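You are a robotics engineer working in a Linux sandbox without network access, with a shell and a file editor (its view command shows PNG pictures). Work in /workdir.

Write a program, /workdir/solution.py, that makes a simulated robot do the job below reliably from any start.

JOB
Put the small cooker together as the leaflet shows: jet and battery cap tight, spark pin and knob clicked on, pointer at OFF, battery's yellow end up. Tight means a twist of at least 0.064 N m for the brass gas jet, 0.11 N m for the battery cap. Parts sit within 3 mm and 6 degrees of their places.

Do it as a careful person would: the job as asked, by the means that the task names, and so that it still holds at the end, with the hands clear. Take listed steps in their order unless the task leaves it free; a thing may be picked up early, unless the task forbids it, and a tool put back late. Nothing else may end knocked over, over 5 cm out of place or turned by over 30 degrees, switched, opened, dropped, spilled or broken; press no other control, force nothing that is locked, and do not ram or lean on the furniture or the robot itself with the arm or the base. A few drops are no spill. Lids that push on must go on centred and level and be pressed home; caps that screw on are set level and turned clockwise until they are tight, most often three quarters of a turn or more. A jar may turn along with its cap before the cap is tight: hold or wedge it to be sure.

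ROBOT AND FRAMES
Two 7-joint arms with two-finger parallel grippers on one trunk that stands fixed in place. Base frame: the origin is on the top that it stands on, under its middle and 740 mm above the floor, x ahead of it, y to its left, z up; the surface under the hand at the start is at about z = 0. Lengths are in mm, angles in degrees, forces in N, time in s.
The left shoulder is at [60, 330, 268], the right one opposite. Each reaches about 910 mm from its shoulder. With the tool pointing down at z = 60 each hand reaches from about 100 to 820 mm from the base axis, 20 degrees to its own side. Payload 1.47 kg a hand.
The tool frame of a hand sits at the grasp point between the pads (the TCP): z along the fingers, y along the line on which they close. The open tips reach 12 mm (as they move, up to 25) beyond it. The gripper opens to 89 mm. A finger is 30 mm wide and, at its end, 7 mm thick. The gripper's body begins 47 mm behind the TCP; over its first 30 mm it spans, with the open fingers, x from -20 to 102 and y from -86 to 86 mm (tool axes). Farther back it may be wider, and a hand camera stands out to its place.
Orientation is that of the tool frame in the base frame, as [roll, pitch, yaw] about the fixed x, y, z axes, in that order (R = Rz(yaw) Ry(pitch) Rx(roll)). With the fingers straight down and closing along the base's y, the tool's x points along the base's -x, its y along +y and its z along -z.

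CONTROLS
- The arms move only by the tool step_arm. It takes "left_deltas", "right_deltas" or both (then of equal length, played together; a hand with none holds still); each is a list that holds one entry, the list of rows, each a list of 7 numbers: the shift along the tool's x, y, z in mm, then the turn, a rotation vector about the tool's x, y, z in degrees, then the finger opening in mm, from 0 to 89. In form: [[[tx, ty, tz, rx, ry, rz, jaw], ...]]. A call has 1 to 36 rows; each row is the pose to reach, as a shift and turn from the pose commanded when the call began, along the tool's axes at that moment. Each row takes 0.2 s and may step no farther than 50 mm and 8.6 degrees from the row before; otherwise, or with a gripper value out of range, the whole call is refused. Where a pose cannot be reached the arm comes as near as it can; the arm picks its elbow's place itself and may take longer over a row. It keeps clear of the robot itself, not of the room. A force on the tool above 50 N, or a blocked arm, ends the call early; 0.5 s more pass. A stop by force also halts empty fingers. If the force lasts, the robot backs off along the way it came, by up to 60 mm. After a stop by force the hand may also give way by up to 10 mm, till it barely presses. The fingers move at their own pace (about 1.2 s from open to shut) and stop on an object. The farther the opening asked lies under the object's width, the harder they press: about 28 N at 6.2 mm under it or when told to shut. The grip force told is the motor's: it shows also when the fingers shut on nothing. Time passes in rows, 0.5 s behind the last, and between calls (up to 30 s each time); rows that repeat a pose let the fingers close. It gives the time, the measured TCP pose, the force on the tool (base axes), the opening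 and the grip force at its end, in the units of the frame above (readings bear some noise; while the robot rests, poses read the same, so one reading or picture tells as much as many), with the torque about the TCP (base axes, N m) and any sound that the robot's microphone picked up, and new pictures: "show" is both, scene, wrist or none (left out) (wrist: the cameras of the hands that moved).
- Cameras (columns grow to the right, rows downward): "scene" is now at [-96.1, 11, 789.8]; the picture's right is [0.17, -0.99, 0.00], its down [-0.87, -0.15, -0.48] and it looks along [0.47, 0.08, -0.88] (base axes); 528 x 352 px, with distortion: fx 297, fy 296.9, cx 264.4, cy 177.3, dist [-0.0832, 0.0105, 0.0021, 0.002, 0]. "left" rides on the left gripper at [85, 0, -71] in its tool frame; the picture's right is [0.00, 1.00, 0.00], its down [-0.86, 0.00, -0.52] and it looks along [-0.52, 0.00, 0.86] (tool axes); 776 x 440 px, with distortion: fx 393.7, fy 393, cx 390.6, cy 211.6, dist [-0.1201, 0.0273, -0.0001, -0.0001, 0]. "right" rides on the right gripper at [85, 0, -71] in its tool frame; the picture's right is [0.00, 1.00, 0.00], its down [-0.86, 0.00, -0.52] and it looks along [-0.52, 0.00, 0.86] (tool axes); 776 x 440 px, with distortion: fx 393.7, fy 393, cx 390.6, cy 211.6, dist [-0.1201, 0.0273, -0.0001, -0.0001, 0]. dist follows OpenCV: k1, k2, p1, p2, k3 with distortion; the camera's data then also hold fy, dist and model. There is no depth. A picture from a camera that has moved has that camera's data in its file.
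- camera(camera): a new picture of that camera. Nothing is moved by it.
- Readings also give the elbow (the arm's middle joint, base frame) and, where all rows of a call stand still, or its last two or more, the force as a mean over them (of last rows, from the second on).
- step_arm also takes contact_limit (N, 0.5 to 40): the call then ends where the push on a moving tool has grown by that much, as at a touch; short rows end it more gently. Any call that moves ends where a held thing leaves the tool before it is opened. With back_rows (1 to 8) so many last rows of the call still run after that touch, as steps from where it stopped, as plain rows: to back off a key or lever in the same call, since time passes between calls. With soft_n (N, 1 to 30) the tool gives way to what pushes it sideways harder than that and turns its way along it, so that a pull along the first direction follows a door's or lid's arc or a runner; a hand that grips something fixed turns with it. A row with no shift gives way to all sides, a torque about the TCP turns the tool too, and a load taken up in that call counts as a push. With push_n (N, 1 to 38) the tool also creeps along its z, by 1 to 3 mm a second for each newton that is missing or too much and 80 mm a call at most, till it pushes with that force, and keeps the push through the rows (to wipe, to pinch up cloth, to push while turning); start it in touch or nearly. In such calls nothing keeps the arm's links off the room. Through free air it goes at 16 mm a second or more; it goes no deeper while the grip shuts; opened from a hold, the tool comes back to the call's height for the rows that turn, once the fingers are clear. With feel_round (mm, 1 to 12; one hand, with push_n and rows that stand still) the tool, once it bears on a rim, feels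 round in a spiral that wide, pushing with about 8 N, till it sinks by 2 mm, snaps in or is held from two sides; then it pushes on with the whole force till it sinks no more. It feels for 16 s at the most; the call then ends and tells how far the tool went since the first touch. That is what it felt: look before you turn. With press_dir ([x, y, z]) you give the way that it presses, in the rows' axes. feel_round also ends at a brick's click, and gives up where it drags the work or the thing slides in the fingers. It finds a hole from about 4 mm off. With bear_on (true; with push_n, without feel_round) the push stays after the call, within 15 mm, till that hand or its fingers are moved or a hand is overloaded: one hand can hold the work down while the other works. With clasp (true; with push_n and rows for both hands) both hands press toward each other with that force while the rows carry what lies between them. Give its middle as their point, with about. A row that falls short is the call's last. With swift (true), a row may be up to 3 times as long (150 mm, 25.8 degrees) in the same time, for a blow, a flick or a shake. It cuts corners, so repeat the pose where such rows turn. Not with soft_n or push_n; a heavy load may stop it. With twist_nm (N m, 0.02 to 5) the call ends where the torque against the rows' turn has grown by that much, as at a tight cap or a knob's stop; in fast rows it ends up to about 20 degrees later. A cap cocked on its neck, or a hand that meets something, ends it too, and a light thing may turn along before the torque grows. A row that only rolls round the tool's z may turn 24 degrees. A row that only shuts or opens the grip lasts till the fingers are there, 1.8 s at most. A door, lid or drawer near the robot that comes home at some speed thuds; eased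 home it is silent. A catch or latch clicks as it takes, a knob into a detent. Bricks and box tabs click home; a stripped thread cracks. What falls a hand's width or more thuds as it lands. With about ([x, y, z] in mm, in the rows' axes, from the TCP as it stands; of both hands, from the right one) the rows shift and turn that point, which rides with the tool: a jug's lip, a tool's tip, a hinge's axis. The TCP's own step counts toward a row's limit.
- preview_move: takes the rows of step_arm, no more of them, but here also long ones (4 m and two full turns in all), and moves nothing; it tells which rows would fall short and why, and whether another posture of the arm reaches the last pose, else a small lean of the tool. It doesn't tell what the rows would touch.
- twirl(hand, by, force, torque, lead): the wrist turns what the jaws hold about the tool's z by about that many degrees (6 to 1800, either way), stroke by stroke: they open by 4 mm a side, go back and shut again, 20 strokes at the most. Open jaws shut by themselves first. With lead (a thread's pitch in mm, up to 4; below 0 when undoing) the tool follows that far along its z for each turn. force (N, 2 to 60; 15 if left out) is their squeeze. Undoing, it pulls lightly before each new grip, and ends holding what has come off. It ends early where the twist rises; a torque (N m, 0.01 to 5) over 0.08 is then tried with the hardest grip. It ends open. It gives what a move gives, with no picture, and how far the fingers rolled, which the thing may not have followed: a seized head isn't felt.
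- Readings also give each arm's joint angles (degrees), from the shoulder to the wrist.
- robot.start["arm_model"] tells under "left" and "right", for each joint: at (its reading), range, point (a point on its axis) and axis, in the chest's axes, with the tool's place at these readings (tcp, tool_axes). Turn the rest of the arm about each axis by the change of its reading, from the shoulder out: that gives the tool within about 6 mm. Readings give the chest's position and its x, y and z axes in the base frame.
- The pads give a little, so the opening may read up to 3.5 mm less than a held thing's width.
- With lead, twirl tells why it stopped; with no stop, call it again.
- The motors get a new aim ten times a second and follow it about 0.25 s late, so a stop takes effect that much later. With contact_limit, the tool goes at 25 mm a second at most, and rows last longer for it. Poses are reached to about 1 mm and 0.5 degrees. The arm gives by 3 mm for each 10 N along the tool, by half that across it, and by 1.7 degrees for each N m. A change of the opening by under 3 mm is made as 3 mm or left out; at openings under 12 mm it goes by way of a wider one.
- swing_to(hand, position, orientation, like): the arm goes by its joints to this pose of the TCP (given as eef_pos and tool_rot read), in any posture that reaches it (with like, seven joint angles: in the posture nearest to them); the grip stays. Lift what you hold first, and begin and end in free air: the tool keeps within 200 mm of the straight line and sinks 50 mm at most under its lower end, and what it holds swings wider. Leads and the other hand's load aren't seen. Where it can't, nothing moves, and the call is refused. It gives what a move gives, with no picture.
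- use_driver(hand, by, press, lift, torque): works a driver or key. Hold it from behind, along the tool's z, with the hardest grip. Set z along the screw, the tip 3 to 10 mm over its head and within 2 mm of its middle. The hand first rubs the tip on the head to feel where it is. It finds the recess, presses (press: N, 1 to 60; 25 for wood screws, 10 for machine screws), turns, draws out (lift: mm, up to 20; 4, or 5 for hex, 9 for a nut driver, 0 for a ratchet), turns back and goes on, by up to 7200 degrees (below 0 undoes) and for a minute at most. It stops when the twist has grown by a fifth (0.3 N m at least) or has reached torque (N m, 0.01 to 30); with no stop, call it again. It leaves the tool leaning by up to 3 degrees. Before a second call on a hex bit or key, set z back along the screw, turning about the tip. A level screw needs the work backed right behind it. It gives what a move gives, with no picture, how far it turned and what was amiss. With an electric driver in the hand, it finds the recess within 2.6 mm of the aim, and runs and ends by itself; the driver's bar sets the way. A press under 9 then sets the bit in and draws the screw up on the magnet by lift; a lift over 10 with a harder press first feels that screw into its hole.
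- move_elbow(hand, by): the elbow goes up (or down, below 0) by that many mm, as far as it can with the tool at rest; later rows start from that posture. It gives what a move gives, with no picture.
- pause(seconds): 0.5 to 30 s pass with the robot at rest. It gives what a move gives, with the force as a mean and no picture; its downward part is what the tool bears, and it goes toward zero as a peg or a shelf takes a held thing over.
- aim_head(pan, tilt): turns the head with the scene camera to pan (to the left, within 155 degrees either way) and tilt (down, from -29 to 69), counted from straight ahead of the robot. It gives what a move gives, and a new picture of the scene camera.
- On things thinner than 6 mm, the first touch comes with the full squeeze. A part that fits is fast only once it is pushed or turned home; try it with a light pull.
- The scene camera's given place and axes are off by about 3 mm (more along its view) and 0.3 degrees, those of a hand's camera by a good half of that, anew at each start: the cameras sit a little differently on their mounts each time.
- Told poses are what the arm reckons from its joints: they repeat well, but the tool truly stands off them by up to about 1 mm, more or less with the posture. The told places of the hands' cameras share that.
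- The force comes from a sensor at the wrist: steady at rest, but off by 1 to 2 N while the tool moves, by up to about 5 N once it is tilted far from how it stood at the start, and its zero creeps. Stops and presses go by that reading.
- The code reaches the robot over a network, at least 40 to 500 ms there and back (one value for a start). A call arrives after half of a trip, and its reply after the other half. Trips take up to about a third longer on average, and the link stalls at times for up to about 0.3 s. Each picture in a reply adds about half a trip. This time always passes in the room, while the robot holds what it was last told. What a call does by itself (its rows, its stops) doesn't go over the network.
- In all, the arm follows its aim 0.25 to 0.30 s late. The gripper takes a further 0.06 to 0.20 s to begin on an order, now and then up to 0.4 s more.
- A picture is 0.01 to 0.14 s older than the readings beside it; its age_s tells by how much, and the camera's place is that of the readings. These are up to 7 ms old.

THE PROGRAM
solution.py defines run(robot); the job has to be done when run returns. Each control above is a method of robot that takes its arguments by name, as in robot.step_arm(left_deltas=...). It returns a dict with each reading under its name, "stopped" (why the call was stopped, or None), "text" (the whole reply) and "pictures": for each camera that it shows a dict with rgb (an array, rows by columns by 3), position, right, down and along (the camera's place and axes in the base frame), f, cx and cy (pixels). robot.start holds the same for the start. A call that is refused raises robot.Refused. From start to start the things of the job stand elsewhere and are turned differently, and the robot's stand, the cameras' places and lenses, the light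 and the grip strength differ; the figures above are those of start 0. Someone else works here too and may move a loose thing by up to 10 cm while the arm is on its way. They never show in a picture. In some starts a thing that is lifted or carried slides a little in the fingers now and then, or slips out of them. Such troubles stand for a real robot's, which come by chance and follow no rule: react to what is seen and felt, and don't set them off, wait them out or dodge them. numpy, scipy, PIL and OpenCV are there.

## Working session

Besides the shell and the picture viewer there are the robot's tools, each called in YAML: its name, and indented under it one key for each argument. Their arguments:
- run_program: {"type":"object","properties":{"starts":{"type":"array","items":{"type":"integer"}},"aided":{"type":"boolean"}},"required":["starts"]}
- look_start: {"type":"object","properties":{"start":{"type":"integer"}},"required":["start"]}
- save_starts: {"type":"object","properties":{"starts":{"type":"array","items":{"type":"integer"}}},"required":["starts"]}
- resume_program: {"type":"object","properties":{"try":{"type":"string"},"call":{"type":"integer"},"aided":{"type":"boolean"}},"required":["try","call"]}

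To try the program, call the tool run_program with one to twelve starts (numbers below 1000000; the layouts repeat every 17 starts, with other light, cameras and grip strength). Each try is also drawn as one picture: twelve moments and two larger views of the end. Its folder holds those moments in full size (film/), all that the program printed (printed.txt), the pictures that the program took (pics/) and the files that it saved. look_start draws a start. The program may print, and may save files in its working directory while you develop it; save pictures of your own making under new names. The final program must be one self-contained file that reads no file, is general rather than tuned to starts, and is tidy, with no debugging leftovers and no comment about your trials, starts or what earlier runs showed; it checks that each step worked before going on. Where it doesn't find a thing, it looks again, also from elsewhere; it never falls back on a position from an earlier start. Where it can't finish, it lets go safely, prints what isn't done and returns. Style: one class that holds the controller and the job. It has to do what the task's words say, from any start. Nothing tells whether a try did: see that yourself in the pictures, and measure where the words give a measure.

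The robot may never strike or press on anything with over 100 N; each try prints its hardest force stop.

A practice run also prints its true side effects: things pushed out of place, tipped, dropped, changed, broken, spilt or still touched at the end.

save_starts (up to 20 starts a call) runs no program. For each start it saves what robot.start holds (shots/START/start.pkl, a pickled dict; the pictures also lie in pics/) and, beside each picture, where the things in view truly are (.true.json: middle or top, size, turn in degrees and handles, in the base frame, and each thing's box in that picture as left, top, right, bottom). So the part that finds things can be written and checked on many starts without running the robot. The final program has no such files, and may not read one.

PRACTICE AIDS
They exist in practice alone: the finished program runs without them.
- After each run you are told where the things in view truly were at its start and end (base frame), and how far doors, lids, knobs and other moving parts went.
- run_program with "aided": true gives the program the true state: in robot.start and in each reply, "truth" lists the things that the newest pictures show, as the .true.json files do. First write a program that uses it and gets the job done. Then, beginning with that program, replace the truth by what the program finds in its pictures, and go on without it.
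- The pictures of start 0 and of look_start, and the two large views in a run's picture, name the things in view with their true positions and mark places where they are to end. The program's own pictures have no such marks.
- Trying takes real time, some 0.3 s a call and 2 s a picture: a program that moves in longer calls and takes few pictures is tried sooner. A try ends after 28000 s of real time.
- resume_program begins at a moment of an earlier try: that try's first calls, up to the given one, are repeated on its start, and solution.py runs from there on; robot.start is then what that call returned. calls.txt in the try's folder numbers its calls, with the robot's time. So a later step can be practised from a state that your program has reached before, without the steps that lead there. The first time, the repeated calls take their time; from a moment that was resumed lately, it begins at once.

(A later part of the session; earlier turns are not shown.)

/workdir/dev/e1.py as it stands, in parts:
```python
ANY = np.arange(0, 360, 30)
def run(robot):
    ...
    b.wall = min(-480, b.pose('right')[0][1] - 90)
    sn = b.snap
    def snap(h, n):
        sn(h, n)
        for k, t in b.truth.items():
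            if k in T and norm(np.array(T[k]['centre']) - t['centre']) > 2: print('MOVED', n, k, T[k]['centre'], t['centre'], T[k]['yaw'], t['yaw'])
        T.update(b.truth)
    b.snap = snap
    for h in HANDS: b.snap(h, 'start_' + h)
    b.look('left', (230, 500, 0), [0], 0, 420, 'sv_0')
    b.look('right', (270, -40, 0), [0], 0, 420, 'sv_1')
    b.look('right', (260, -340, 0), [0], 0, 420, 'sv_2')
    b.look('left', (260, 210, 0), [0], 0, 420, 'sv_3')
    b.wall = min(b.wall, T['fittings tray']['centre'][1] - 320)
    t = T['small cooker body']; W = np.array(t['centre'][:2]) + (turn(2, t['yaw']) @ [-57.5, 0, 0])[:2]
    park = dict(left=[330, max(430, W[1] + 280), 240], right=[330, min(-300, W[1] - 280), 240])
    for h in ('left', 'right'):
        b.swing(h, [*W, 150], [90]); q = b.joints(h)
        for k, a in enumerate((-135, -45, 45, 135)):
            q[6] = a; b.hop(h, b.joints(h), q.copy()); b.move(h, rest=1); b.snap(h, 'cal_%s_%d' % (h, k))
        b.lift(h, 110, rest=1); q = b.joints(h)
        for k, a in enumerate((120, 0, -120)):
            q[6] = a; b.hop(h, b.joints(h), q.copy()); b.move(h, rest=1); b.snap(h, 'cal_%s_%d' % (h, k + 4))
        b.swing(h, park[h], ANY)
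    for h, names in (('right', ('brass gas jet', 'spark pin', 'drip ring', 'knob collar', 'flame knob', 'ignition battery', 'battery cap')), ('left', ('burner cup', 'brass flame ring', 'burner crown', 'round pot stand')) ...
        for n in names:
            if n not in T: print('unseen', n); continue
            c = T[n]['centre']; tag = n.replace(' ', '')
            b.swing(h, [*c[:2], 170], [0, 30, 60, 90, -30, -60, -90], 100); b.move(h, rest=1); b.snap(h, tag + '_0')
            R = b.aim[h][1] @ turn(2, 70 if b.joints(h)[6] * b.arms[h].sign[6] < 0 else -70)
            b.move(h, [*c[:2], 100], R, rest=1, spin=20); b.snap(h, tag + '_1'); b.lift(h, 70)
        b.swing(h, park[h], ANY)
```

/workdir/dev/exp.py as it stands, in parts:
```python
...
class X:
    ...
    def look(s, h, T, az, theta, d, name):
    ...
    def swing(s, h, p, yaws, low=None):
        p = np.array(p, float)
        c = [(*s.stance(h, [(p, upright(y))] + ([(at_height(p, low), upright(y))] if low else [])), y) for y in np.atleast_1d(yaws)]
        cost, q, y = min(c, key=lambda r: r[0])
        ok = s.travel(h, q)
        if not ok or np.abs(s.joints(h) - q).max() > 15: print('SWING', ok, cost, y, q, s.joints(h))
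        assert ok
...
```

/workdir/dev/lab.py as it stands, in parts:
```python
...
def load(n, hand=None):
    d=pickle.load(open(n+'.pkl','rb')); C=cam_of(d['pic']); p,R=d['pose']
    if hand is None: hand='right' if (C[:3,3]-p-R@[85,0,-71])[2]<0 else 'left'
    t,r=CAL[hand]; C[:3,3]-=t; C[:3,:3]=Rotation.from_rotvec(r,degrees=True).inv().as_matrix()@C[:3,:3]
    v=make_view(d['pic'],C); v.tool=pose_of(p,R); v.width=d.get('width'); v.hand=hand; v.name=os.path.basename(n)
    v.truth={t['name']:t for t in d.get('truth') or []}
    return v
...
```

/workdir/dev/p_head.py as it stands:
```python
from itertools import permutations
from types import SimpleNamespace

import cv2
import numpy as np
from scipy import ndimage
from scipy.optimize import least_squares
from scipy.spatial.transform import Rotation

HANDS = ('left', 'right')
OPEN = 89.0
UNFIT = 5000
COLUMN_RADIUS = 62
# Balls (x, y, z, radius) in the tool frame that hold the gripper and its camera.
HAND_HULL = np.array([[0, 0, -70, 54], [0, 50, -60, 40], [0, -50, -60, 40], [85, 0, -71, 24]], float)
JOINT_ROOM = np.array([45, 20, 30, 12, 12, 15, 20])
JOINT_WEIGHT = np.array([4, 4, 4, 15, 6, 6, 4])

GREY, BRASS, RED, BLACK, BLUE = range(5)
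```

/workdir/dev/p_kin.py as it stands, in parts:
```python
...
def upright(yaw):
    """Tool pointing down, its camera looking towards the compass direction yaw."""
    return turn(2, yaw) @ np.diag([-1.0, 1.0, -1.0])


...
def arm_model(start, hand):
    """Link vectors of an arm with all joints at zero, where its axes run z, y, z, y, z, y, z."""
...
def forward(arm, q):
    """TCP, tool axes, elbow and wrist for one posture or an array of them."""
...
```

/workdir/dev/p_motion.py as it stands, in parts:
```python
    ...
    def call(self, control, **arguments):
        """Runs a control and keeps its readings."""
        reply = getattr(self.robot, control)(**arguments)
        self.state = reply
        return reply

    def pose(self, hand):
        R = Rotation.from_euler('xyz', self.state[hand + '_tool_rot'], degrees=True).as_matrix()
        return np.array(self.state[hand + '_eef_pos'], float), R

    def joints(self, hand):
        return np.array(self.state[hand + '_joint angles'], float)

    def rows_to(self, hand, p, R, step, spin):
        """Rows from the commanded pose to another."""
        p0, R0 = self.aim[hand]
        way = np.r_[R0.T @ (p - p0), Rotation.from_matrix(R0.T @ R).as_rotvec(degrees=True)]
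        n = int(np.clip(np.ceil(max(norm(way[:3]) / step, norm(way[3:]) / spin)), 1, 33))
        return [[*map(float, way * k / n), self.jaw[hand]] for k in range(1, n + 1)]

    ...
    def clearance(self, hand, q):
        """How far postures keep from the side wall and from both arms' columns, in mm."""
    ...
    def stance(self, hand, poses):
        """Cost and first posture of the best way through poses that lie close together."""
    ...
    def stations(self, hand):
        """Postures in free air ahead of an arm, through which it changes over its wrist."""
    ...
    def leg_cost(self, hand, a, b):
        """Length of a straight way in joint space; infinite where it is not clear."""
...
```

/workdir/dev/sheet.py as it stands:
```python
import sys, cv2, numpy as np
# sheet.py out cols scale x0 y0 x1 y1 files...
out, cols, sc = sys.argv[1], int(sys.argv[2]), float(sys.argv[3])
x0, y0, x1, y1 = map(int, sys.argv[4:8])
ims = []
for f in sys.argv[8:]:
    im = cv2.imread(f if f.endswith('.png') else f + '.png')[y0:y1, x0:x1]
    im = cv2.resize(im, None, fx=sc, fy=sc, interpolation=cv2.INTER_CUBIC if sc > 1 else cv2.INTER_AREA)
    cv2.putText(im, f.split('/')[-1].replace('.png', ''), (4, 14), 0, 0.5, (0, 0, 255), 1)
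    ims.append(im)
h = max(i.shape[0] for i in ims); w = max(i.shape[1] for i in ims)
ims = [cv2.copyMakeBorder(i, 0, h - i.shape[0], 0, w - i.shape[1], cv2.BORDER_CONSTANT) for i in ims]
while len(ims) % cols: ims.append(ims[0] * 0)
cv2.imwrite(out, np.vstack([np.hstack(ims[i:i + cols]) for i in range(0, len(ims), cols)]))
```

run_program:
  starts: [5,6,7,8,11,13]
  aided: true

```text
start 5: the program crashed; ended at 122 s after 66 calls; force stops 0; side effects: none; picture: runs/024_start5/film.png
truly, at the start (base frame, mm): small cooker body middle [312.0, 97.0, 45.0], turned -15.0 degrees; burner cup middle [124.0, 553.0, 21.0], turned -43.0 degrees; drip ring middle [387.0, -180.0, 10.0], turned -85.0 degrees; brass flame ring middle [253.0, 432.0, 14.0], turned -90.0 degrees; burner crown middle [253.0, 358.0, 13.0], turned -90.0 degrees; round pot stand middle [398.0, 440.0, 29.0], turned -90.0 degrees; knob collar middle [222.0, -142.0, 9.0], turned 87.0 degrees; ignition battery middle [442.0, -291.0, 29.0], turned -85.0 degrees; brass gas jet middle [302.0, -303.0, 14.0], turned 95.0 degrees; spark pin middle [372.0, -297.0, 26.0], turned 95.0 degrees; flame knob middle [254.0, -255.0, 18.0], turned 13.0 degrees; battery cap middle [238.0, -309.0, 17.0], turned 95.0 degrees; fittings tray middle [335.0, -215.0, 9.0], turned -85.0 degrees; leaflet middle [628.0, 145.0, 133.0], turned -91.0 degrees; burner tray middle [353.0, 440.0, 7.0], turned -90.0 degrees
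truly, at the end (base frame, mm): small cooker body middle [312.0, 97.0, 45.0], turned -15.0 degrees; burner cup middle [124.0, 553.0, 21.0], turned -43.0 degrees; drip ring middle [387.0, -180.0, 10.0], turned -85.0 degrees; brass flame ring middle [253.0, 432.0, 14.0], turned -90.0 degrees; burner crown middle [253.0, 358.0, 13.0], turned -90.0 degrees; round pot stand middle [398.0, 440.0, 29.0], turned -90.0 degrees; knob collar middle [222.0, -142.0, 9.0], turned 87.0 degrees; ignition battery middle [442.0, -291.0, 29.0], turned -85.0 degrees; brass gas jet middle [302.0, -303.0, 14.0], turned 95.0 degrees; spark pin middle [372.0, -297.0, 26.0], turned 95.0 degrees; flame knob middle [254.0, -255.0, 18.0], turned 13.0 degrees; battery cap middle [238.0, -309.0, 17.0], turned 95.0 degrees; fittings tray middle [335.0, -215.0, 9.0], turned -85.0 degrees; burner tray middle [353.0, 440.0, 7.0], turned -90.0 degrees; leaflet middle [628.0, 145.0, 133.0], turned -91.0 degrees
Traceback (most recent call last):
  File "solution.py", line 363, in run
    b.move(h, [*c[:2], 100], R, rest=1, spin=20); b.snap(h, tag + '_1'); b.lift(h, 70)
    ~~~~~~^^^^^^^^^^^^^^^^^^^^^^^^^^^^^^^^^^^^^^
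  File "solution.py", line 210, in move
    self.call('step_arm', **{hand + '_deltas': [rows + rows[-1:] * rest]}, **options)
    ~~~~~~~~~^^^^^^^^^^^^^^^^^^^^^^^^^^^^^^^^^^^^^^^^^^^^^^^^^^^^^^^^^^^^^^^^^^^^^^^^
  File "solution.py", line 137, in g
    r = f(control, **kw)
  File "solution.py", line 185, in call
    reply = getattr(self.robot, control)(**arguments)
Refused: row 1 steps farther than a row can; nothing moved

start 6: the program crashed; ended at 103 s after 66 calls; force stops 0; side effects: none; picture: runs/024_start6/film.png
truly, at the start (base frame, mm): small cooker body middle [262.0, 134.0, 45.0], turned -170.0 degrees; drip ring middle [408.0, -110.0, 10.0], turned -90.0 degrees; brass flame ring middle [253.0, 482.0, 14.0], turned -90.0 degrees; burner crown middle [253.0, 408.0, 13.0], turned -90.0 degrees; round pot stand middle [398.0, 490.0, 29.0], turned -90.0 degrees; knob collar middle [242.0, -74.0, 9.0], turned -1.0 degrees; ignition battery middle [453.0, -225.0, 29.0], turned -90.0 degrees; brass gas jet middle [313.0, -225.0, 14.0], turned 90.0 degrees; spark pin middle [383.0, -225.0, 26.0], turned 90.0 degrees; flame knob middle [283.0, -152.0, 18.0], turned 39.0 degrees; battery cap middle [248.0, -225.0, 17.0], turned 90.0 degrees; fittings tray middle [353.0, -140.0, 9.0], turned -90.0 degrees; burner tray middle [353.0, 490.0, 7.0], turned -90.0 degrees; leaflet middle [618.0, 185.0, 133.0], turned -90.0 degrees
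truly, at the end (base frame, mm): small cooker body middle [262.0, 134.0, 45.0], turned -170.0 degrees; burner cup middle [61.0, 485.0, 21.0], turned -150.0 degrees; drip ring middle [408.0, -110.0, 10.0], turned -90.0 degrees; brass flame ring middle [253.0, 482.0, 14.0], turned -90.0 degrees; burner crown middle [253.0, 408.0, 13.0], turned -90.0 degrees; round pot stand middle [398.0, 490.0, 29.0], turned -90.0 degrees; knob collar middle [242.0, -74.0, 9.0], turned -1.0 degrees; ignition battery middle [453.0, -225.0, 29.0], turned -90.0 degrees; brass gas jet middle [313.0, -225.0, 14.0], turned 90.0 degrees; spark pin middle [383.0, -225.0, 26.0], turned 90.0 degrees; flame knob middle [283.0, -152.0, 18.0], turned 39.0 degrees; battery cap middle [248.0, -225.0, 17.0], turned 90.0 degrees; fittings tray middle [353.0, -140.0, 9.0], turned -90.0 degrees; burner tray middle [353.0, 490.0, 7.0], turned -90.0 degrees; leaflet middle [618.0, 185.0, 133.0], turned -90.0 degrees
Traceback (most recent call last):
  File "solution.py", line 363, in run
    b.move(h, [*c[:2], 100], R, rest=1, spin=20); b.snap(h, tag + '_1'); b.lift(h, 70)
    ~~~~~~^^^^^^^^^^^^^^^^^^^^^^^^^^^^^^^^^^^^^^
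  File "solution.py", line 210, in move
    self.call('step_arm', **{hand + '_deltas': [rows + rows[-1:] * rest]}, **options)
    ~~~~~~~~~^^^^^^^^^^^^^^^^^^^^^^^^^^^^^^^^^^^^^^^^^^^^^^^^^^^^^^^^^^^^^^^^^^^^^^^^
  File "solution.py", line 137, in g
    r = f(control, **kw)
  File "solution.py", line 185, in call
    reply = getattr(self.robot, control)(**arguments)
Refused: row 1 steps farther than a row can; nothing moved

start 7: the program crashed; ended at 107 s after 66 calls; force stops 0; side effects: none; picture: runs/024_start7/film.png
truly, at the start (base frame, mm): small cooker body middle [261.0, 97.0, 45.0], turned -173.0 degrees; burner cup middle [155.0, 509.0, 21.0], turned 98.0 degrees; drip ring middle [402.0, -216.0, 10.0], turned -96.0 degrees; brass flame ring middle [253.0, 382.0, 14.0], turned -90.0 degrees; burner crown middle [253.0, 308.0, 13.0], turned -90.0 degrees; round pot stand middle [398.0, 390.0, 29.0], turned -90.0 degrees; knob collar middle [236.0, -148.0, 9.0], turned 135.0 degrees; ignition battery middle [435.0, -335.0, 29.0], turned -96.0 degrees; spark pin middle [366.0, -328.0, 26.0], turned 84.0 degrees; flame knob middle [260.0, -229.0, 18.0], turned -30.0 degrees; battery cap middle [232.0, -315.0, 17.0], turned 84.0 degrees; fittings tray middle [345.0, -241.0, 9.0], turned -96.0 degrees; leaflet middle [618.0, 85.0, 133.0], turned -90.0 degrees; burner tray middle [353.0, 390.0, 7.0], turned -90.0 degrees
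truly, at the end (base frame, mm): small cooker body middle [261.0, 97.0, 45.0], turned -173.0 degrees; burner cup middle [155.0, 509.0, 21.0], turned 98.0 degrees; drip ring middle [402.0, -216.0, 10.0], turned -96.0 degrees; brass flame ring middle [253.0, 382.0, 14.0], turned -90.0 degrees; burner crown middle [253.0, 308.0, 13.0], turned -90.0 degrees; round pot stand middle [398.0, 390.0, 29.0], turned -90.0 degrees; knob collar middle [236.0, -148.0, 9.0], turned 135.0 degrees; ignition battery middle [435.0, -335.0, 29.0], turned -96.0 degrees; brass gas jet middle [296.0, -321.0, 14.0], turned 84.0 degrees; spark pin middle [366.0, -328.0, 26.0], turned 84.0 degrees; flame knob middle [260.0, -229.0, 18.0], turned -30.0 degrees; battery cap middle [232.0, -315.0, 17.0], turned 84.0 degrees; fittings tray middle [345.0, -241.0, 9.0], turned -96.0 degrees; burner tray middle [353.0, 390.0, 7.0], turned -90.0 degrees
Traceback (most recent call last):
  File "solution.py", line 363, in run
    b.move(h, [*c[:2], 100], R, rest=1, spin=20); b.snap(h, tag + '_1'); b.lift(h, 70)
    ~~~~~~^^^^^^^^^^^^^^^^^^^^^^^^^^^^^^^^^^^^^^
  File "solution.py", line 210, in move
    self.call('step_arm', **{hand + '_deltas': [rows + rows[-1:] * rest]}, **options)
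    ~~~~~~~~~^^^^^^^^^^^^^^^^^^^^^^^^^^^^^^^^^^^^^^^^^^^^^^^^^^^^^^^^^^^^^^^^^^^^^^^^
  File "solution.py", line 137, in g
    r = f(control, **kw)
  File "solution.py", line 185, in call
    reply = getattr(self.robot, control)(**arguments)
Refused: row 1 steps farther than a row can; nothing moved

start 8: the program crashed; ended at 116 s after 68 calls; force stops 0; side effects: none; picture: runs/024_start8/film.png
truly, at the start (base frame, mm): small cooker body middle [215.0, 16.0, 45.0], turned -86.0 degrees; drip ring middle [332.0, -280.0, 10.0], turned -89.0 degrees; brass flame ring middle [180.0, 342.0, 14.0], turned 150.0 degrees; burner crown middle [200.0, 265.0, 13.0], turned -90.0 degrees; round pot stand middle [344.0, 348.0, 29.0], turned -90.0 degrees; knob collar middle [192.0, -240.0, 9.0], turned -89.0 degrees; ignition battery middle [379.0, -395.0, 29.0], turned -89.0 degrees; brass gas jet middle [239.0, -396.0, 14.0], turned 91.0 degrees; spark pin middle [309.0, -396.0, 26.0], turned 91.0 degrees; flame knob middle [223.0, -306.0, 18.0], turned 100.0 degrees; leaflet middle [570.0, -36.0, 133.0], turned -88.0 degrees; fittings tray middle [278.0, -311.0, 9.0], turned -89.0 degrees; burner tray middle [299.0, 348.0, 7.0], turned -90.0 degrees
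truly, at the end (base frame, mm): small cooker body middle [215.0, 16.0, 45.0], turned -86.0 degrees; drip ring middle [332.0, -280.0, 10.0], turned -89.0 degrees; brass flame ring middle [180.0, 342.0, 14.0], turned 150.0 degrees; burner crown middle [200.0, 265.0, 13.0], turned -90.0 degrees; round pot stand middle [344.0, 348.0, 29.0], turned -90.0 degrees; knob collar middle [192.0, -240.0, 9.0], turned -89.0 degrees; ignition battery middle [379.0, -395.0, 29.0], turned -89.0 degrees; brass gas jet middle [239.0, -396.0, 14.0], turned 91.0 degrees; spark pin middle [309.0, -396.0, 26.0], turned 91.0 degrees; flame knob middle [223.0, -306.0, 18.0], turned 100.0 degrees; battery cap middle [174.0, -397.0, 17.0], turned 91.0 degrees; fittings tray middle [278.0, -311.0, 9.0], turned -89.0 degrees; burner tray middle [299.0, 348.0, 7.0], turned -90.0 degrees
Traceback (most recent call last):
  File "solution.py", line 363, in run
    b.move(h, [*c[:2], 100], R, rest=1, spin=20); b.snap(h, tag + '_1'); b.lift(h, 70)
    ~~~~~~^^^^^^^^^^^^^^^^^^^^^^^^^^^^^^^^^^^^^^
  File "solution.py", line 210, in move
    self.call('step_arm', **{hand + '_deltas': [rows + rows[-1:] * rest]}, **options)
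    ~~~~~~~~~^^^^^^^^^^^^^^^^^^^^^^^^^^^^^^^^^^^^^^^^^^^^^^^^^^^^^^^^^^^^^^^^^^^^^^^^
  File "solution.py", line 137, in g
    r = f(control, **kw)
  File "solution.py", line 185, in call
    reply = getattr(self.robot, control)(**arguments)
Refused: row 1 steps farther than a row can; nothing moved

start 11: the program crashed; ended at 109 s after 67 calls; force stops 0; side effects: none; picture: runs/024_start11/film.png
truly, at the start (base frame, mm): small cooker body middle [315.0, -132.0, 45.0], turned -89.0 degrees; burner cup middle [132.0, 184.0, 21.0], turned -163.0 degrees; drip ring middle [412.0, -417.0, 10.0], turned -103.0 degrees; brass flame ring middle [230.0, 289.0, 15.0], turned -102.0 degrees; burner crown middle [253.0, 108.0, 13.0], turned -90.0 degrees; round pot stand middle [398.0, 190.0, 29.0], turned -90.0 degrees; knob collar middle [259.0, -381.0, 9.0], turned -94.0 degrees; ignition battery middle [432.0, -551.0, 29.0], turned -94.0 degrees; brass gas jet middle [293.0, -541.0, 14.0], turned 86.0 degrees; spark pin middle [362.0, -546.0, 26.0], turned 86.0 degrees; flame knob middle [279.0, -467.0, 18.0], turned -168.0 degrees; battery cap middle [228.0, -536.0, 17.0], turned 86.0 degrees; leaflet middle [628.0, -103.0, 133.0], turned -89.0 degrees; burner tray middle [353.0, 190.0, 7.0], turned -90.0 degrees
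truly, at the end (base frame, mm): small cooker body middle [315.0, -132.0, 45.0], turned -89.0 degrees; burner cup middle [132.0, 184.0, 21.0], turned -163.0 degrees; drip ring middle [412.0, -417.0, 10.0], turned -103.0 degrees; brass flame ring middle [230.0, 289.0, 15.0], turned -102.0 degrees; burner crown middle [253.0, 108.0, 13.0], turned -90.0 degrees; round pot stand middle [398.0, 190.0, 29.0], turned -90.0 degrees; knob collar middle [259.0, -381.0, 9.0], turned -94.0 degrees; ignition battery middle [432.0, -551.0, 29.0], turned -94.0 degrees; brass gas jet middle [293.0, -541.0, 14.0], turned 86.0 degrees; spark pin middle [362.0, -546.0, 26.0], turned 86.0 degrees; flame knob middle [279.0, -467.0, 18.0], turned -168.0 degrees; battery cap middle [228.0, -536.0, 17.0], turned 86.0 degrees; fittings tray middle [339.0, -459.0, 9.0], turned -94.0 degrees; burner tray middle [353.0, 190.0, 7.0], turned -90.0 degrees
Traceback (most recent call last):
  File "solution.py", line 363, in run
    b.move(h, [*c[:2], 100], R, rest=1, spin=20); b.snap(h, tag + '_1'); b.lift(h, 70)
    ~~~~~~^^^^^^^^^^^^^^^^^^^^^^^^^^^^^^^^^^^^^^
  File "solution.py", line 210, in move
    self.call('step_arm', **{hand + '_deltas': [rows + rows[-1:] * rest]}, **options)
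    ~~~~~~~~~^^^^^^^^^^^^^^^^^^^^^^^^^^^^^^^^^^^^^^^^^^^^^^^^^^^^^^^^^^^^^^^^^^^^^^^^
  File "solution.py", line 137, in g
    r = f(control, **kw)
  File "solution.py", line 185, in call
    reply = getattr(self.robot, control)(**arguments)
Refused: row 1 steps farther than a row can; nothing moved

start 13: the program crashed; ended at 106 s after 67 calls; force stops 0; side effects: none; picture: runs/024_start13/film.png
truly, at the start (base frame, mm): small cooker body middle [237.0, -111.0, 45.0], turned 174.0 degrees; burner cup middle [202.0, 342.0, 21.0], turned -89.0 degrees; drip ring middle [403.0, -415.0, 10.0], turned -118.0 degrees; brass flame ring middle [49.0, 194.0, 10.0], turned 169.0 degrees; burner crown middle [253.0, 108.0, 13.0], turned -90.0 degrees; round pot stand middle [398.0, 190.0, 29.0], turned -90.0 degrees; knob collar middle [262.0, -364.0, 9.0], turned 20.0 degrees; ignition battery middle [441.0, -541.0, 29.0], turned -91.0 degrees; brass gas jet middle [301.0, -538.0, 14.0], turned 89.0 degrees; spark pin middle [371.0, -540.0, 26.0], turned 89.0 degrees; flame knob middle [258.0, -462.0, 18.0], turned -41.0 degrees; battery cap middle [236.0, -536.0, 17.0], turned 89.0 degrees; leaflet middle [629.0, -113.0, 133.0], turned -89.0 degrees; burner tray middle [353.0, 190.0, 7.0], turned -90.0 degrees; fittings tray middle [344.0, -454.0, 9.0], turned -91.0 degrees
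truly, at the end (base frame, mm): small cooker body middle [237.0, -111.0, 45.0], turned 174.0 degrees; burner cup middle [202.0, 342.0, 21.0], turned -89.0 degrees; drip ring middle [403.0, -415.0, 10.0], turned -118.0 degrees; brass flame ring middle [49.0, 194.0, 10.0], turned 169.0 degrees; burner crown middle [253.0, 108.0, 13.0], turned -90.0 degrees; round pot stand middle [398.0, 190.0, 29.0], turned -90.0 degrees; knob collar middle [262.0, -364.0, 9.0], turned 20.0 degrees; ignition battery middle [441.0, -541.0, 29.0], turned -91.0 degrees; brass gas jet middle [301.0, -538.0, 14.0], turned 89.0 degrees; spark pin middle [371.0, -540.0, 26.0], turned 89.0 degrees; flame knob middle [258.0, -462.0, 18.0], turned -41.0 degrees; battery cap middle [236.0, -536.0, 17.0], turned 89.0 degrees; fittings tray middle [344.0, -454.0, 9.0], turned -91.0 degrees; burner tray middle [353.0, 190.0, 7.0], turned -90.0 degrees
Traceback (most recent call last):
  File "solution.py", line 363, in run
    b.move(h, [*c[:2], 100], R, rest=1, spin=20); b.snap(h, tag + '_1'); b.lift(h, 70)
    ~~~~~~^^^^^^^^^^^^^^^^^^^^^^^^^^^^^^^^^^^^^^
  File "solution.py", line 210, in move
    self.call('step_arm', **{hand + '_deltas': [rows + rows[-1:] * rest]}, **options)
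    ~~~~~~~~~^^^^^^^^^^^^^^^^^^^^^^^^^^^^^^^^^^^^^^^^^^^^^^^^^^^^^^^^^^^^^^^^^^^^^^^^
  File "solution.py", line 137, in g
    r = f(control, **kw)
  File "solution.py", line 185, in call
    reply = getattr(self.robot, control)(**arguments)
Refused: row 1 steps farther than a row can; nothing moved
```

```bash
cd /workdir/dev && cat ../runs/024_start*/printed.txt | grep -v "^ \|^Tr\|^Ref"; python sheet.py /tmp/a.png 4 0.62 0 0 776 440 $(for s in 5 6 7 8 11 13; do for k in 2 1 3 0; do echo ../runs/024_start$s/sv_$k; done; done)
```

```text
(no output)
```

View /tmp/a.png

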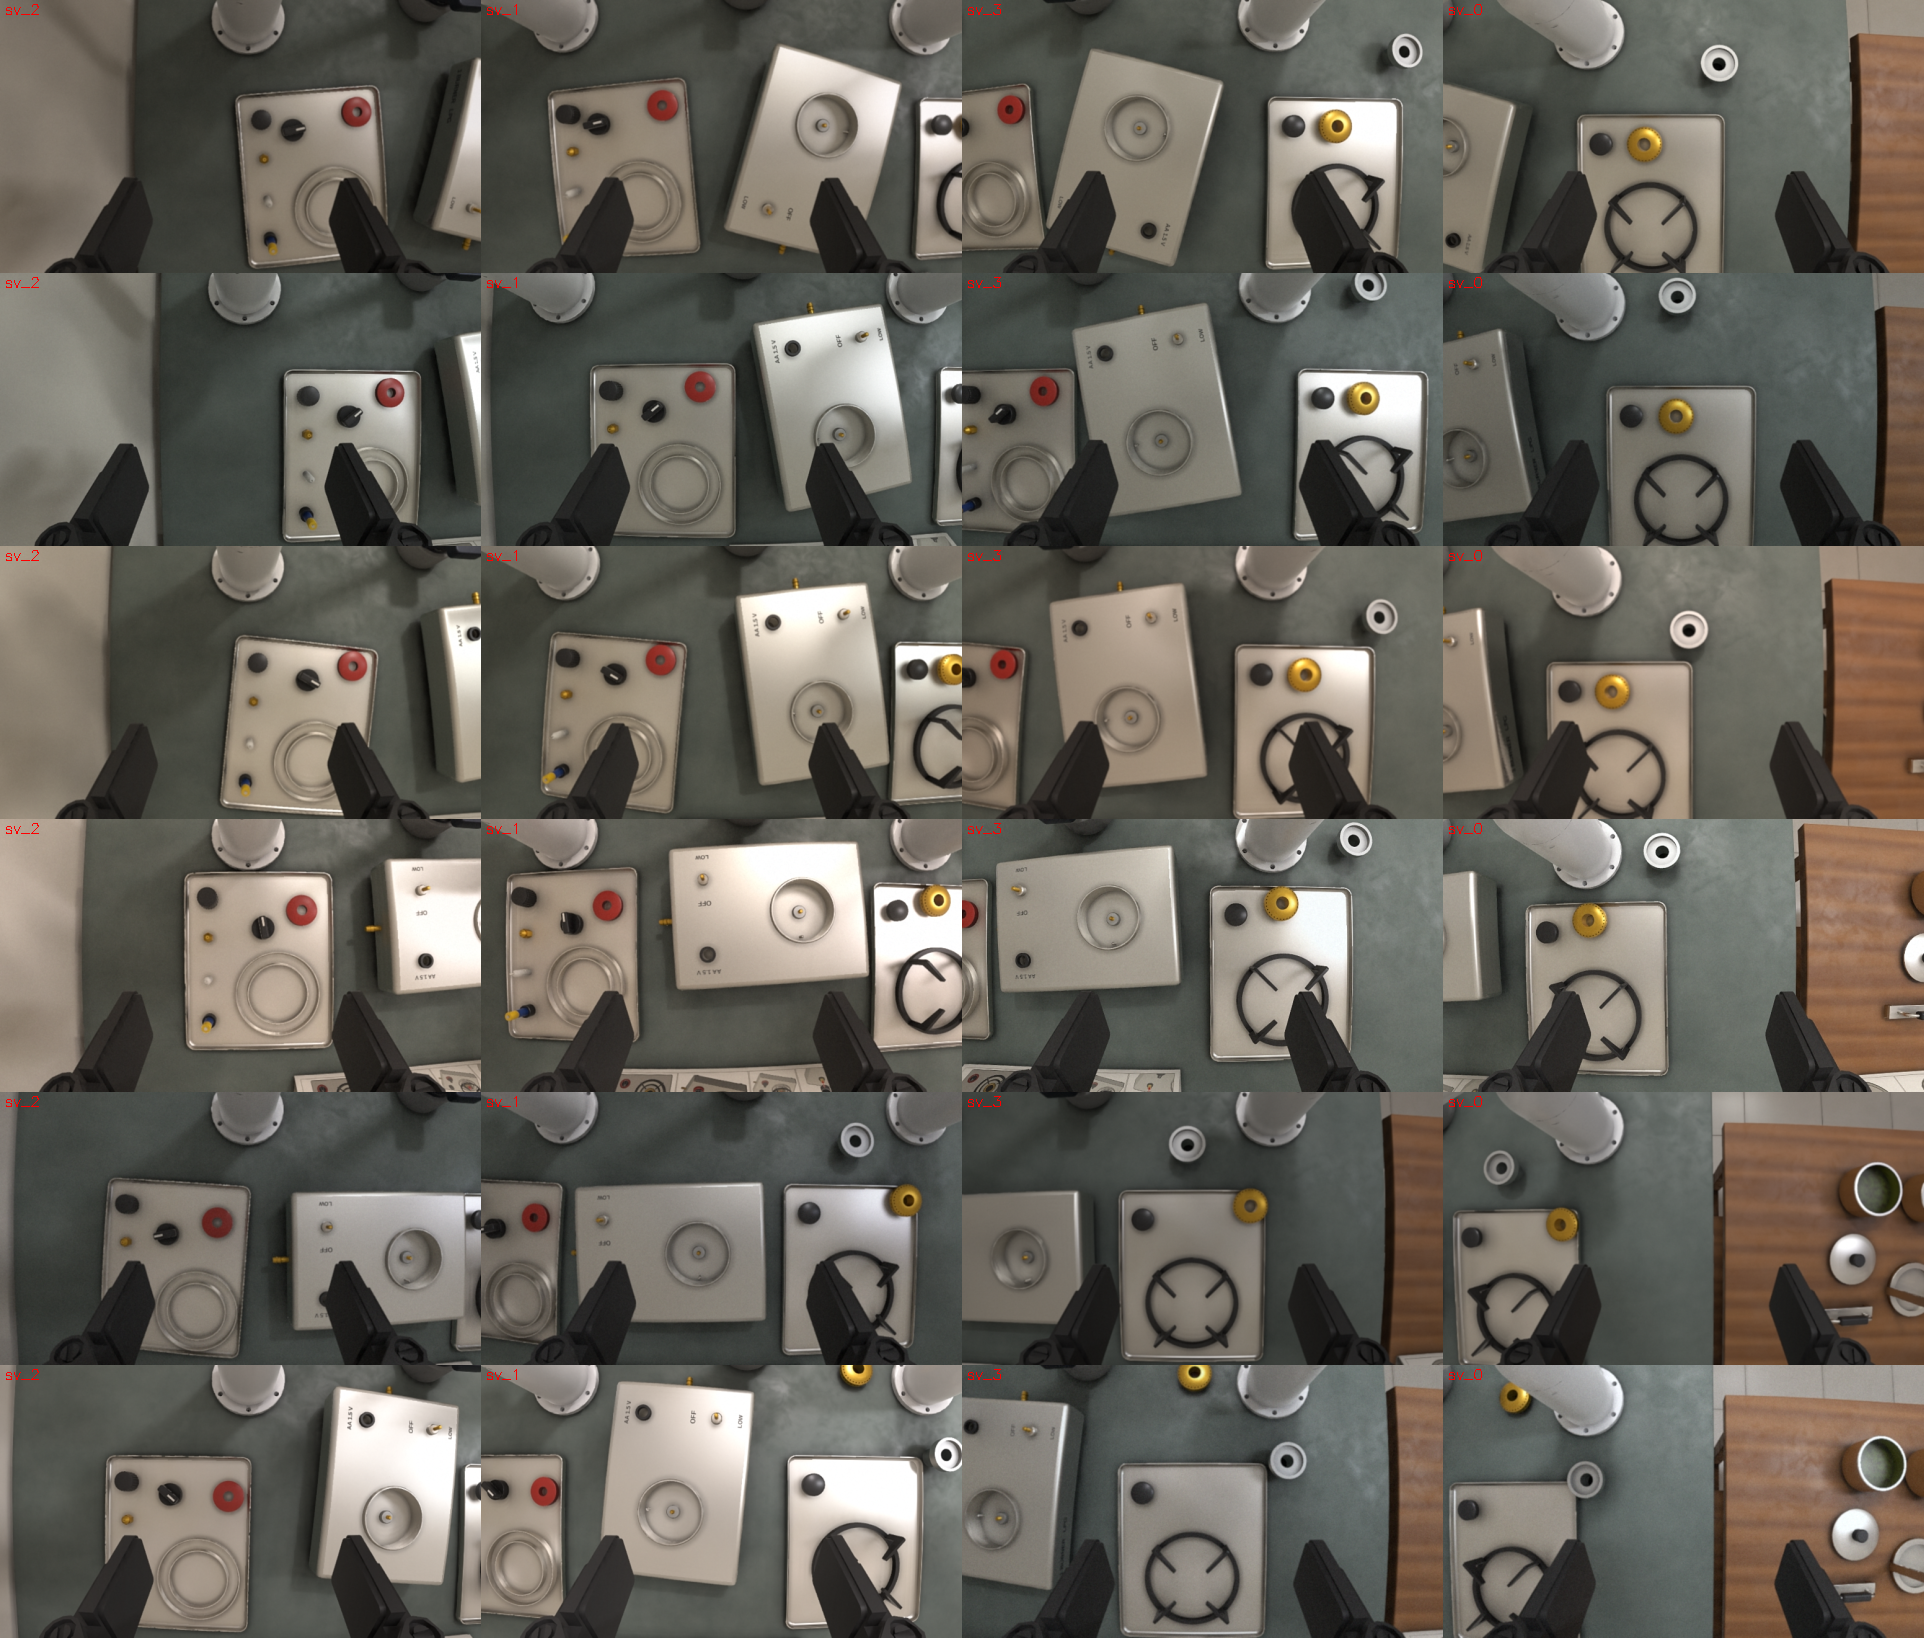

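```bash
cd /workdir/dev && python - <<'E'
s=open('e1.py').read()
s=s.replace(", spin=20","")
a=s.index("    for h in ('left', 'right'):\n        b.swing(h, [*W"); b=s.index("    for h, names")
s=s[:a]+"    b.swing('left', park['left'], ANY)\n"+s[b:]
s=s.replace("    for h in HANDS: b.snap(h, 'start_' + h)\n","").replace("    b.look('right', (270, -40, 0), [0], 0, 420, 'sv_1')\n","").replace("    b.look('left', (260, 210, 0), [0], 0, 420, 'sv_3')\n","")
open('e1.py','w').write(s)
E
./mk
```

```text
(no output)
```

run_program:
  starts: [6,11,13]
  aided: true

```text
start 6: the program crashed; ended at 56 s after 37 calls; force stops 0; side effects: none; picture: runs/025_start6/film.png
truly, at the start (base frame, mm): small cooker body middle [262.0, 134.0, 45.0], turned -170.0 degrees; drip ring middle [408.0, -110.0, 10.0], turned -90.0 degrees; brass flame ring middle [253.0, 482.0, 14.0], turned -90.0 degrees; burner crown middle [253.0, 408.0, 13.0], turned -90.0 degrees; round pot stand middle [398.0, 490.0, 29.0], turned -90.0 degrees; knob collar middle [242.0, -74.0, 9.0], turned -1.0 degrees; ignition battery middle [453.0, -225.0, 29.0], turned -90.0 degrees; brass gas jet middle [313.0, -225.0, 14.0], turned 90.0 degrees; spark pin middle [383.0, -225.0, 26.0], turned 90.0 degrees; flame knob middle [283.0, -152.0, 18.0], turned 39.0 degrees; battery cap middle [248.0, -225.0, 17.0], turned 90.0 degrees; fittings tray middle [353.0, -140.0, 9.0], turned -90.0 degrees; burner tray middle [353.0, 490.0, 7.0], turned -90.0 degrees; leaflet middle [618.0, 185.0, 133.0], turned -90.0 degrees
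truly, at the end (base frame, mm): small cooker body middle [262.0, 134.0, 45.0], turned -170.0 degrees; burner cup middle [61.0, 485.0, 21.0], turned -150.0 degrees; drip ring middle [408.0, -110.0, 10.0], turned -90.0 degrees; brass flame ring middle [253.0, 482.0, 14.0], turned -90.0 degrees; burner crown middle [253.0, 408.0, 13.0], turned -90.0 degrees; round pot stand middle [398.0, 490.0, 29.0], turned -90.0 degrees; knob collar middle [242.0, -74.0, 9.0], turned -1.0 degrees; brass gas jet middle [313.0, -225.0, 14.0], turned 90.0 degrees; flame knob middle [283.0, -152.0, 18.0], turned 39.0 degrees; battery cap middle [248.0, -225.0, 17.0], turned 90.0 degrees; fittings tray middle [353.0, -140.0, 9.0], turned -90.0 degrees; burner tray middle [353.0, 490.0, 7.0], turned -90.0 degrees; leaflet middle [618.0, 185.0, 133.0], turned -90.0 degrees
SWING False 33.427577651036806 -30 [  54.1   -9.9  -38.2  135.5   -7.7   52.6 -129. ] [ 24.8 -34.9  13.4 157.1   9.2  57.2  51. ]
Traceback (most recent call last):
  File "solution.py", line 351, in run
    b.swing(h, [*c[:2], 170], [0, 30, 60, 90, -30, -60, -90], 100); b.move(h, rest=1); b.snap(h, tag + '_0')
    ~~~~~~~^^^^^^^^^^^^^^^^^^^^^^^^^^^^^^^^^^^^^^^^^^^^^^^^^^^^^^^
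  File "solution.py", line 167, in swing
    assert ok
           ^^
AssertionError

start 11: the program crashed; ended at 111 s after 76 calls; force stops 0; side effects: none; picture: runs/025_start11/film.png
truly, at the start (base frame, mm): small cooker body middle [315.0, -132.0, 45.0], turned -89.0 degrees; burner cup middle [132.0, 184.0, 21.0], turned -163.0 degrees; drip ring middle [412.0, -417.0, 10.0], turned -103.0 degrees; brass flame ring middle [230.0, 289.0, 15.0], turned -102.0 degrees; burner crown middle [253.0, 108.0, 13.0], turned -90.0 degrees; round pot stand middle [398.0, 190.0, 29.0], turned -90.0 degrees; knob collar middle [259.0, -381.0, 9.0], turned -94.0 degrees; ignition battery middle [432.0, -551.0, 29.0], turned -94.0 degrees; brass gas jet middle [293.0, -541.0, 14.0], turned 86.0 degrees; spark pin middle [362.0, -546.0, 26.0], turned 86.0 degrees; flame knob middle [279.0, -467.0, 18.0], turned -168.0 degrees; battery cap middle [228.0, -536.0, 17.0], turned 86.0 degrees; leaflet middle [628.0, -103.0, 133.0], turned -89.0 degrees; burner tray middle [353.0, 190.0, 7.0], turned -90.0 degrees
truly, at the end (base frame, mm): small cooker body middle [315.0, -132.0, 45.0], turned -89.0 degrees; burner cup middle [132.0, 184.0, 21.0], turned -163.0 degrees; drip ring middle [412.0, -417.0, 10.0], turned -103.0 degrees; brass flame ring middle [230.0, 289.0, 15.0], turned -102.0 degrees; burner crown middle [253.0, 108.0, 13.0], turned -90.0 degrees; round pot stand middle [398.0, 190.0, 29.0], turned -90.0 degrees; knob collar middle [259.0, -381.0, 9.0], turned -94.0 degrees; ignition battery middle [432.0, -551.0, 29.0], turned -94.0 degrees; brass gas jet middle [293.0, -541.0, 14.0], turned 86.0 degrees; spark pin middle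 [362.0, -546.0, 26.0], turned 86.0 degrees; flame knob middle [279.0, -467.0, 18.0], turned -168.0 degrees; battery cap middle [228.0, -536.0, 17.0], turned 86.0 degrees; burner tray middle [353.0, 190.0, 7.0], turned -90.0 degrees; fittings tray middle [339.0, -459.0, 9.0], turned -94.0 degrees; leaflet middle [628.0, -103.0, 133.0], turned -89.0 degrees
SWING False 166.74698944198826 30 [ -28.4  -29.3   28.9  151.1 -163.4  -56.1   18. ] [ -27.3  -30.1   27.6  151.4 -152.   -48.8   16.7]
Traceback (most recent call last):
  File "solution.py", line 351, in run
    b.swing(h, [*c[:2], 170], [0, 30, 60, 90, -30, -60, -90], 100); b.move(h, rest=1); b.snap(h, tag + '_0')
    ~~~~~~~^^^^^^^^^^^^^^^^^^^^^^^^^^^^^^^^^^^^^^^^^^^^^^^^^^^^^^^
  File "solution.py", line 167, in swing
    assert ok
           ^^
AssertionError

start 13: the program ran to its end; ended at 125 s after 82 calls; force stops 0; side effects: none; picture: runs/025_start13/film.png
truly, at the start (base frame, mm): small cooker body middle [237.0, -111.0, 45.0], turned 174.0 degrees; burner cup middle [202.0, 342.0, 21.0], turned -89.0 degrees; drip ring middle [403.0, -415.0, 10.0], turned -118.0 degrees; brass flame ring middle [49.0, 194.0, 10.0], turned 169.0 degrees; burner crown middle [253.0, 108.0, 13.0], turned -90.0 degrees; round pot stand middle [398.0, 190.0, 29.0], turned -90.0 degrees; knob collar middle [262.0, -364.0, 9.0], turned 20.0 degrees; ignition battery middle [441.0, -541.0, 29.0], turned -91.0 degrees; brass gas jet middle [301.0, -538.0, 14.0], turned 89.0 degrees; spark pin middle [371.0, -540.0, 26.0], turned 89.0 degrees; flame knob middle [258.0, -462.0, 18.0], turned -41.0 degrees; battery cap middle [236.0, -536.0, 17.0], turned 89.0 degrees; leaflet middle [629.0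, -113.0, 133.0], turned -89.0 degrees; burner tray middle [353.0, 190.0, 7.0], turned -90.0 degrees; fittings tray middle [344.0, -454.0, 9.0], turned -91.0 degrees
truly, at the end (base frame, mm): small cooker body middle [237.0, -111.0, 45.0], turned 174.0 degrees; burner cup middle [202.0, 342.0, 21.0], turned -89.0 degrees; drip ring middle [403.0, -415.0, 10.0], turned -118.0 degrees; brass flame ring middle [49.0, 194.0, 10.0], turned 169.0 degrees; burner crown middle [253.0, 108.0, 13.0], turned -90.0 degrees; round pot stand middle [398.0, 190.0, 29.0], turned -90.0 degrees; knob collar middle [262.0, -364.0, 9.0], turned 20.0 degrees; ignition battery middle [441.0, -541.0, 29.0], turned -91.0 degrees; brass gas jet middle [301.0, -538.0, 14.0], turned 89.0 degrees; spark pin middle [371.0, -540.0, 26.0], turned 89.0 degrees; flame knob middle [310.0, -492.0, 18.0], turned -37.0 degrees; battery cap middle [236.0, -536.0, 17.0], turned 89.0 degrees; fittings tray middle [344.0, -454.0, 9.0], turned -91.0 degrees; burner tray middle [353.0, 190.0, 7.0], turned -90.0 degrees; leaflet middle [629.0, -113.0, 133.0], turned -89.0 degrees
MOVED flameknob_1 flame knob [258.0, -462.0, 18.0] [310.0, -492.0, 18.0] -41.0 -37.0
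```

```bash
cd /workdir/runs && tail -12 025_start6/calls.txt | cut -c1-420; echo; tail -12 025_start11/calls.txt | cut -c1-420; ls 025_start6
```

```text
26 43.4 s swing_to
27 44.4 s step_arm
28 44.4 s camera
29 47.1 s step_arm
30 47.1 s camera
31 48.4 s step_arm
32 51.2 s swing_to
33 52.2 s step_arm
34 52.3 s camera
35 54.9 s step_arm
36 55.0 s camera
37 56.2 s step_arm

57 92.1 s step_arm
58 92.2 s camera
59 93.6 s step_arm
60 95.4 s swing_to
61 97.3 s swing_to
62 98.4 s swing_to
63 100.9 s swing_to
64 103.5 s swing_to
65 106.0 s swing_to
66 107.8 s swing_to
67 109.2 s swing_to
68 110.4 s swing_to
brassgasjet_0.pkl
brassgasjet_0.png
brassgasjet_1.pkl
brassgasjet_1.png
calls.txt
dripring_0.pkl
dripring_0.png
dripring_1.pkl
dripring_1.png
film
film.png
flameknob_0.pkl
flameknob_0.png
flameknob_1.pkl
flameknob_1.png
knobcollar_0.pkl
knobcollar_0.png
knobcollar_1.pkl
knobcollar_1.png
pics
printed.txt
solution.py
sparkpin_0.pkl
sparkpin_0.png
sparkpin_1.pkl
sparkpin_1.png
sv_0.pkl
sv_0.png
sv_2.pkl
sv_2.png
```

```bash
cd /workdir/dev && cat > e1.py <<'E'
def run(robot):
    b = X(robot); h = 'left'
    print(b.pose(h), b.joints(h))
    def sw(p, y, like):
        try:
            b.call('swing_to', hand=h, position=list(p), orientation=Rotation.from_matrix(upright(y)).as_euler('xyz', degrees=True).tolist(), like=list(map(float, like))); print('ok', p, y, b.joints(h), b.state['left_elbow'])
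        except robot.Refused as e: print('refused', p, y, e)
    sw([132, 184, 170], 30, [-28.4, -29.3, 28.9, 151.1, -163.4, -56.1, 18.])
    for y in range(0, 360, 30):
        for z in (170, 60):
            c, q = b.stance(h, [(np.array([132, 184, z]), upright(y))])
            if z == 170: sw([132, 184, z], y, q); print('    want', round(c), q)
            else:
                b.aim[h] = b.pose(h)
                r = robot.preview_move(left_deltas=[b.rows_to(h, np.array([132, 184, z]), b.aim[h][1], 30, 8)]); print('    ', r['text'][:300])
E
./mk; cat > t5.py <<'E'
from lab import *
src=open('p_motion.py').read()
exec('class M:\n'+src)
m=M(); st=pickle.load(open('../shots/6/start.pkl','rb')); m.arms={h:arm_model(st,h) for h in HANDS}; m.wall=-480
a=np.array([ 24.8,-34.9,13.4,157.1,9.2,57.2,51.]); b=np.array([54.1,-9.9,-38.2,135.5,-7.7,52.6,-129.])
q=np.linspace(a,b,9); print(forward(m.arms['right'],q)[0], m.clearance('right',q), m.leg_cost('right',a,b))
for s in m.stations('right'): print(s,m.leg_cost('right',a,s),m.leg_cost('right',s,b))
print(st['arm_model']['right']['range'])
E
python t5.py
```

```text
[[ 283.13 -151.82  171.03]
 [ 299.7  -148.44  178.69]
 [ 318.4  -148.82  183.51]
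 [ 338.85 -152.84  185.48]
 [ 360.63 -160.43  184.83]
 [ 383.29 -171.54  182.08]
 [ 406.42 -186.11  177.99]
 [ 429.67 -204.05  173.53]
 [ 452.75 -225.17  169.81]] [ 3.31 -1.82 -4.8  -5.68 -4.52 -1.42  3.48 10.04 18.1 ] inf
[  8.   -33.78   1.76 148.7    1.08  65.07  99.  ] 88.0 inf
[ 41.25 -20.59 -24.   142.33 170.18 -56.99 -66.  ] inf inf
[ -35.5   -23.71   34.06  142.76 -164.63  -58.17 -102.  ] 213.82828665684076 inf
[[-175.0, 175.0], [-116.0, 118.0], [-175.0, 175.0], [-3.0, 181.0], [-175.0, 175.0], [-95.0, 178.0], [-175.0, 175.0]]
```

resume_program:
  try: "025_start11"
  call: 68

```text
start 11: the program ran to its end; ended at 137 s after 25 calls; force stops 0; side effects: none; picture: runs/026_start11/film.png
truly, at the start (base frame, mm): small cooker body middle [315.0, -132.0, 45.0], turned -89.0 degrees; burner cup middle [132.0, 184.0, 21.0], turned -163.0 degrees; drip ring middle [412.0, -417.0, 10.0], turned -103.0 degrees; brass flame ring middle [230.0, 289.0, 15.0], turned -102.0 degrees; burner crown middle [253.0, 108.0, 13.0], turned -90.0 degrees; round pot stand middle [398.0, 190.0, 29.0], turned -90.0 degrees; knob collar middle [259.0, -381.0, 9.0], turned -94.0 degrees; ignition battery middle [432.0, -551.0, 29.0], turned -94.0 degrees; brass gas jet middle [293.0, -541.0, 14.0], turned 86.0 degrees; spark pin middle [362.0, -546.0, 26.0], turned 86.0 degrees; flame knob middle [279.0, -467.0, 18.0], turned -168.0 degrees; battery cap middle [228.0, -536.0, 17.0], turned 86.0 degrees; leaflet middle [628.0, -103.0, 133.0], turned -89.0 degrees; burner tray middle [353.0, 190.0, 7.0], turned -90.0 degrees
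truly, at the end (base frame, mm): small cooker body middle [315.0, -132.0, 45.0], turned -89.0 degrees; burner cup middle [132.0, 184.0, 21.0], turned -163.0 degrees; drip ring middle [412.0, -417.0, 10.0], turned -103.0 degrees; brass flame ring middle [230.0, 289.0, 15.0], turned -102.0 degrees; burner crown middle [253.0, 108.0, 13.0], turned -90.0 degrees; round pot stand middle [398.0, 190.0, 29.0], turned -90.0 degrees; knob collar middle [259.0, -381.0, 9.0], turned -94.0 degrees; ignition battery middle [432.0, -551.0, 29.0], turned -94.0 degrees; brass gas jet middle [293.0, -541.0, 14.0], turned 86.0 degrees; spark pin middle [362.0, -546.0, 26.0], turned 86.0 degrees; flame knob middle [279.0, -467.0, 18.0], turned -168.0 degrees; battery cap middle [228.0, -536.0, 17.0], turned 86.0 degrees; fittings tray middle [339.0, -459.0, 9.0], turned -94.0 degrees; burner tray middle [353.0, 190.0, 7.0], turned -90.0 degrees; leaflet middle [628.0, -103.0, 133.0], turned -89.0 degrees
(array([273.9, 250.9, 169.5]), array([[-0.8, -0.6,  0.2],
       [-0.6,  0.8, -0.1],
       [-0.1, -0.2, -1. ]])) [ -27.   -30.4   27.5  151.5 -152.2  -48.7   17. ]
refused [132, 184, 170] 30 it found no way there; nothing moved
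ok [132, 184, 170] 0 [110.8 -33.9 -30.3 153.6 160.5 -58.1  95.6] [128.9, 437.8, 536.1]
    want 222 [103.9 -31.8 -26.5 153.2 163.7 -56.9  90. ]
     every row is in reach
ok [132, 184, 170] 30 [ 98.9 -30.4 -23.5 153.  165.9 -56.2 116.5] [97.0, 432.0, 545.0]
    want 243 [103.9 -31.8 -26.5 153.2 163.7 -56.9 120. ]
     every row is in reach
ok [132, 184, 170] 60 [107.  -32.7 -28.5 153.3 162.3 -57.3 152.1] [119.0, 437.1, 539.9]
    want 209 [103.9 -31.8 -26.5 153.2 163.7 -56.9 150. ]
     every row is in reach
refused [132, 184, 170] 90 it found no way there; nothing moved
    want 186 [  25.6  -31.2   25.3  153.1 -164.6  -56.6  129. ]
     every row is in reach
ok [132, 184, 170] 120 [ 104.9  -32.1  -27.1  153.3  163.1  -57.  -148.9] [112.9, 436.0, 541.1]
    want 186 [ 103.9  -31.8  -26.5  153.2  163.7  -56.9 -150. ]
     every row is in reach
ok [132, 184, 170] 150 [ 103.9  -31.8  -26.4  153.3  163.6  -56.9 -119.8] [110.2, 436.0, 541.9]
    want 186 [ 103.9  -31.8  -26.5  153.2  163.7  -56.9 -120. ]
     every row is in reach
ok [132, 184, 170] 180 [103.5 -31.7 -26.3 153.3 163.7 -56.8 -90.2] [109.2, 435.1, 542.1]
    want 222 [103.9 -31.8 -26.5 153.2 163.7 -56.9 -90. ]
     every row is in reach
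ok [132, 184, 170] 210 [102.7 -31.4 -25.7 153.3 164.2 -56.6 -60.5] [107.0, 435.1, 543.0]
    want 243 [103.9 -31.8 -26.5 153.2 163.7 -56.9 -60. ]
     every row is in reach
ok [132, 184, 170] 240 [102.1 -31.2 -25.4 153.2 164.5 -56.5 -31.4] [105.1, 433.9, 542.9]
    want 209 [103.9 -31.8 -26.5 153.2 163.7 -56.9 -30. ]
     every row is in reach
refused [132, 184, 170] 270 it found no way there; nothing moved
    want 251 [103.9 -31.8 -26.5 153.2 163.7 -56.9  -0. ]
     every row is in reach
refused [132, 184, 170] 300 it found no way there; nothing moved
    want 5299 [103.9 -31.8 -26.5 153.2 163.7 -56.9  30. ]
     every row is in reach
ok [132, 184, 170] 330 [100.4 -30.9 -24.3 153.1 165.3 -56.3  57.4] [101.0, 434.0, 543.8]
    want 223 [103.9 -31.8 -26.5 153.2 163.7 -56.9  60. ]
     every row is in reach
```

```bash
cd /workdir/dev && python sheet.py /tmp/a.png 4 0.62 0 0 776 440 $(ls ../runs/025_start13/*_[01].png | grep -v "sv_") ../runs/025_start11/burnercup_[01].png
```

```text
(no output)
```

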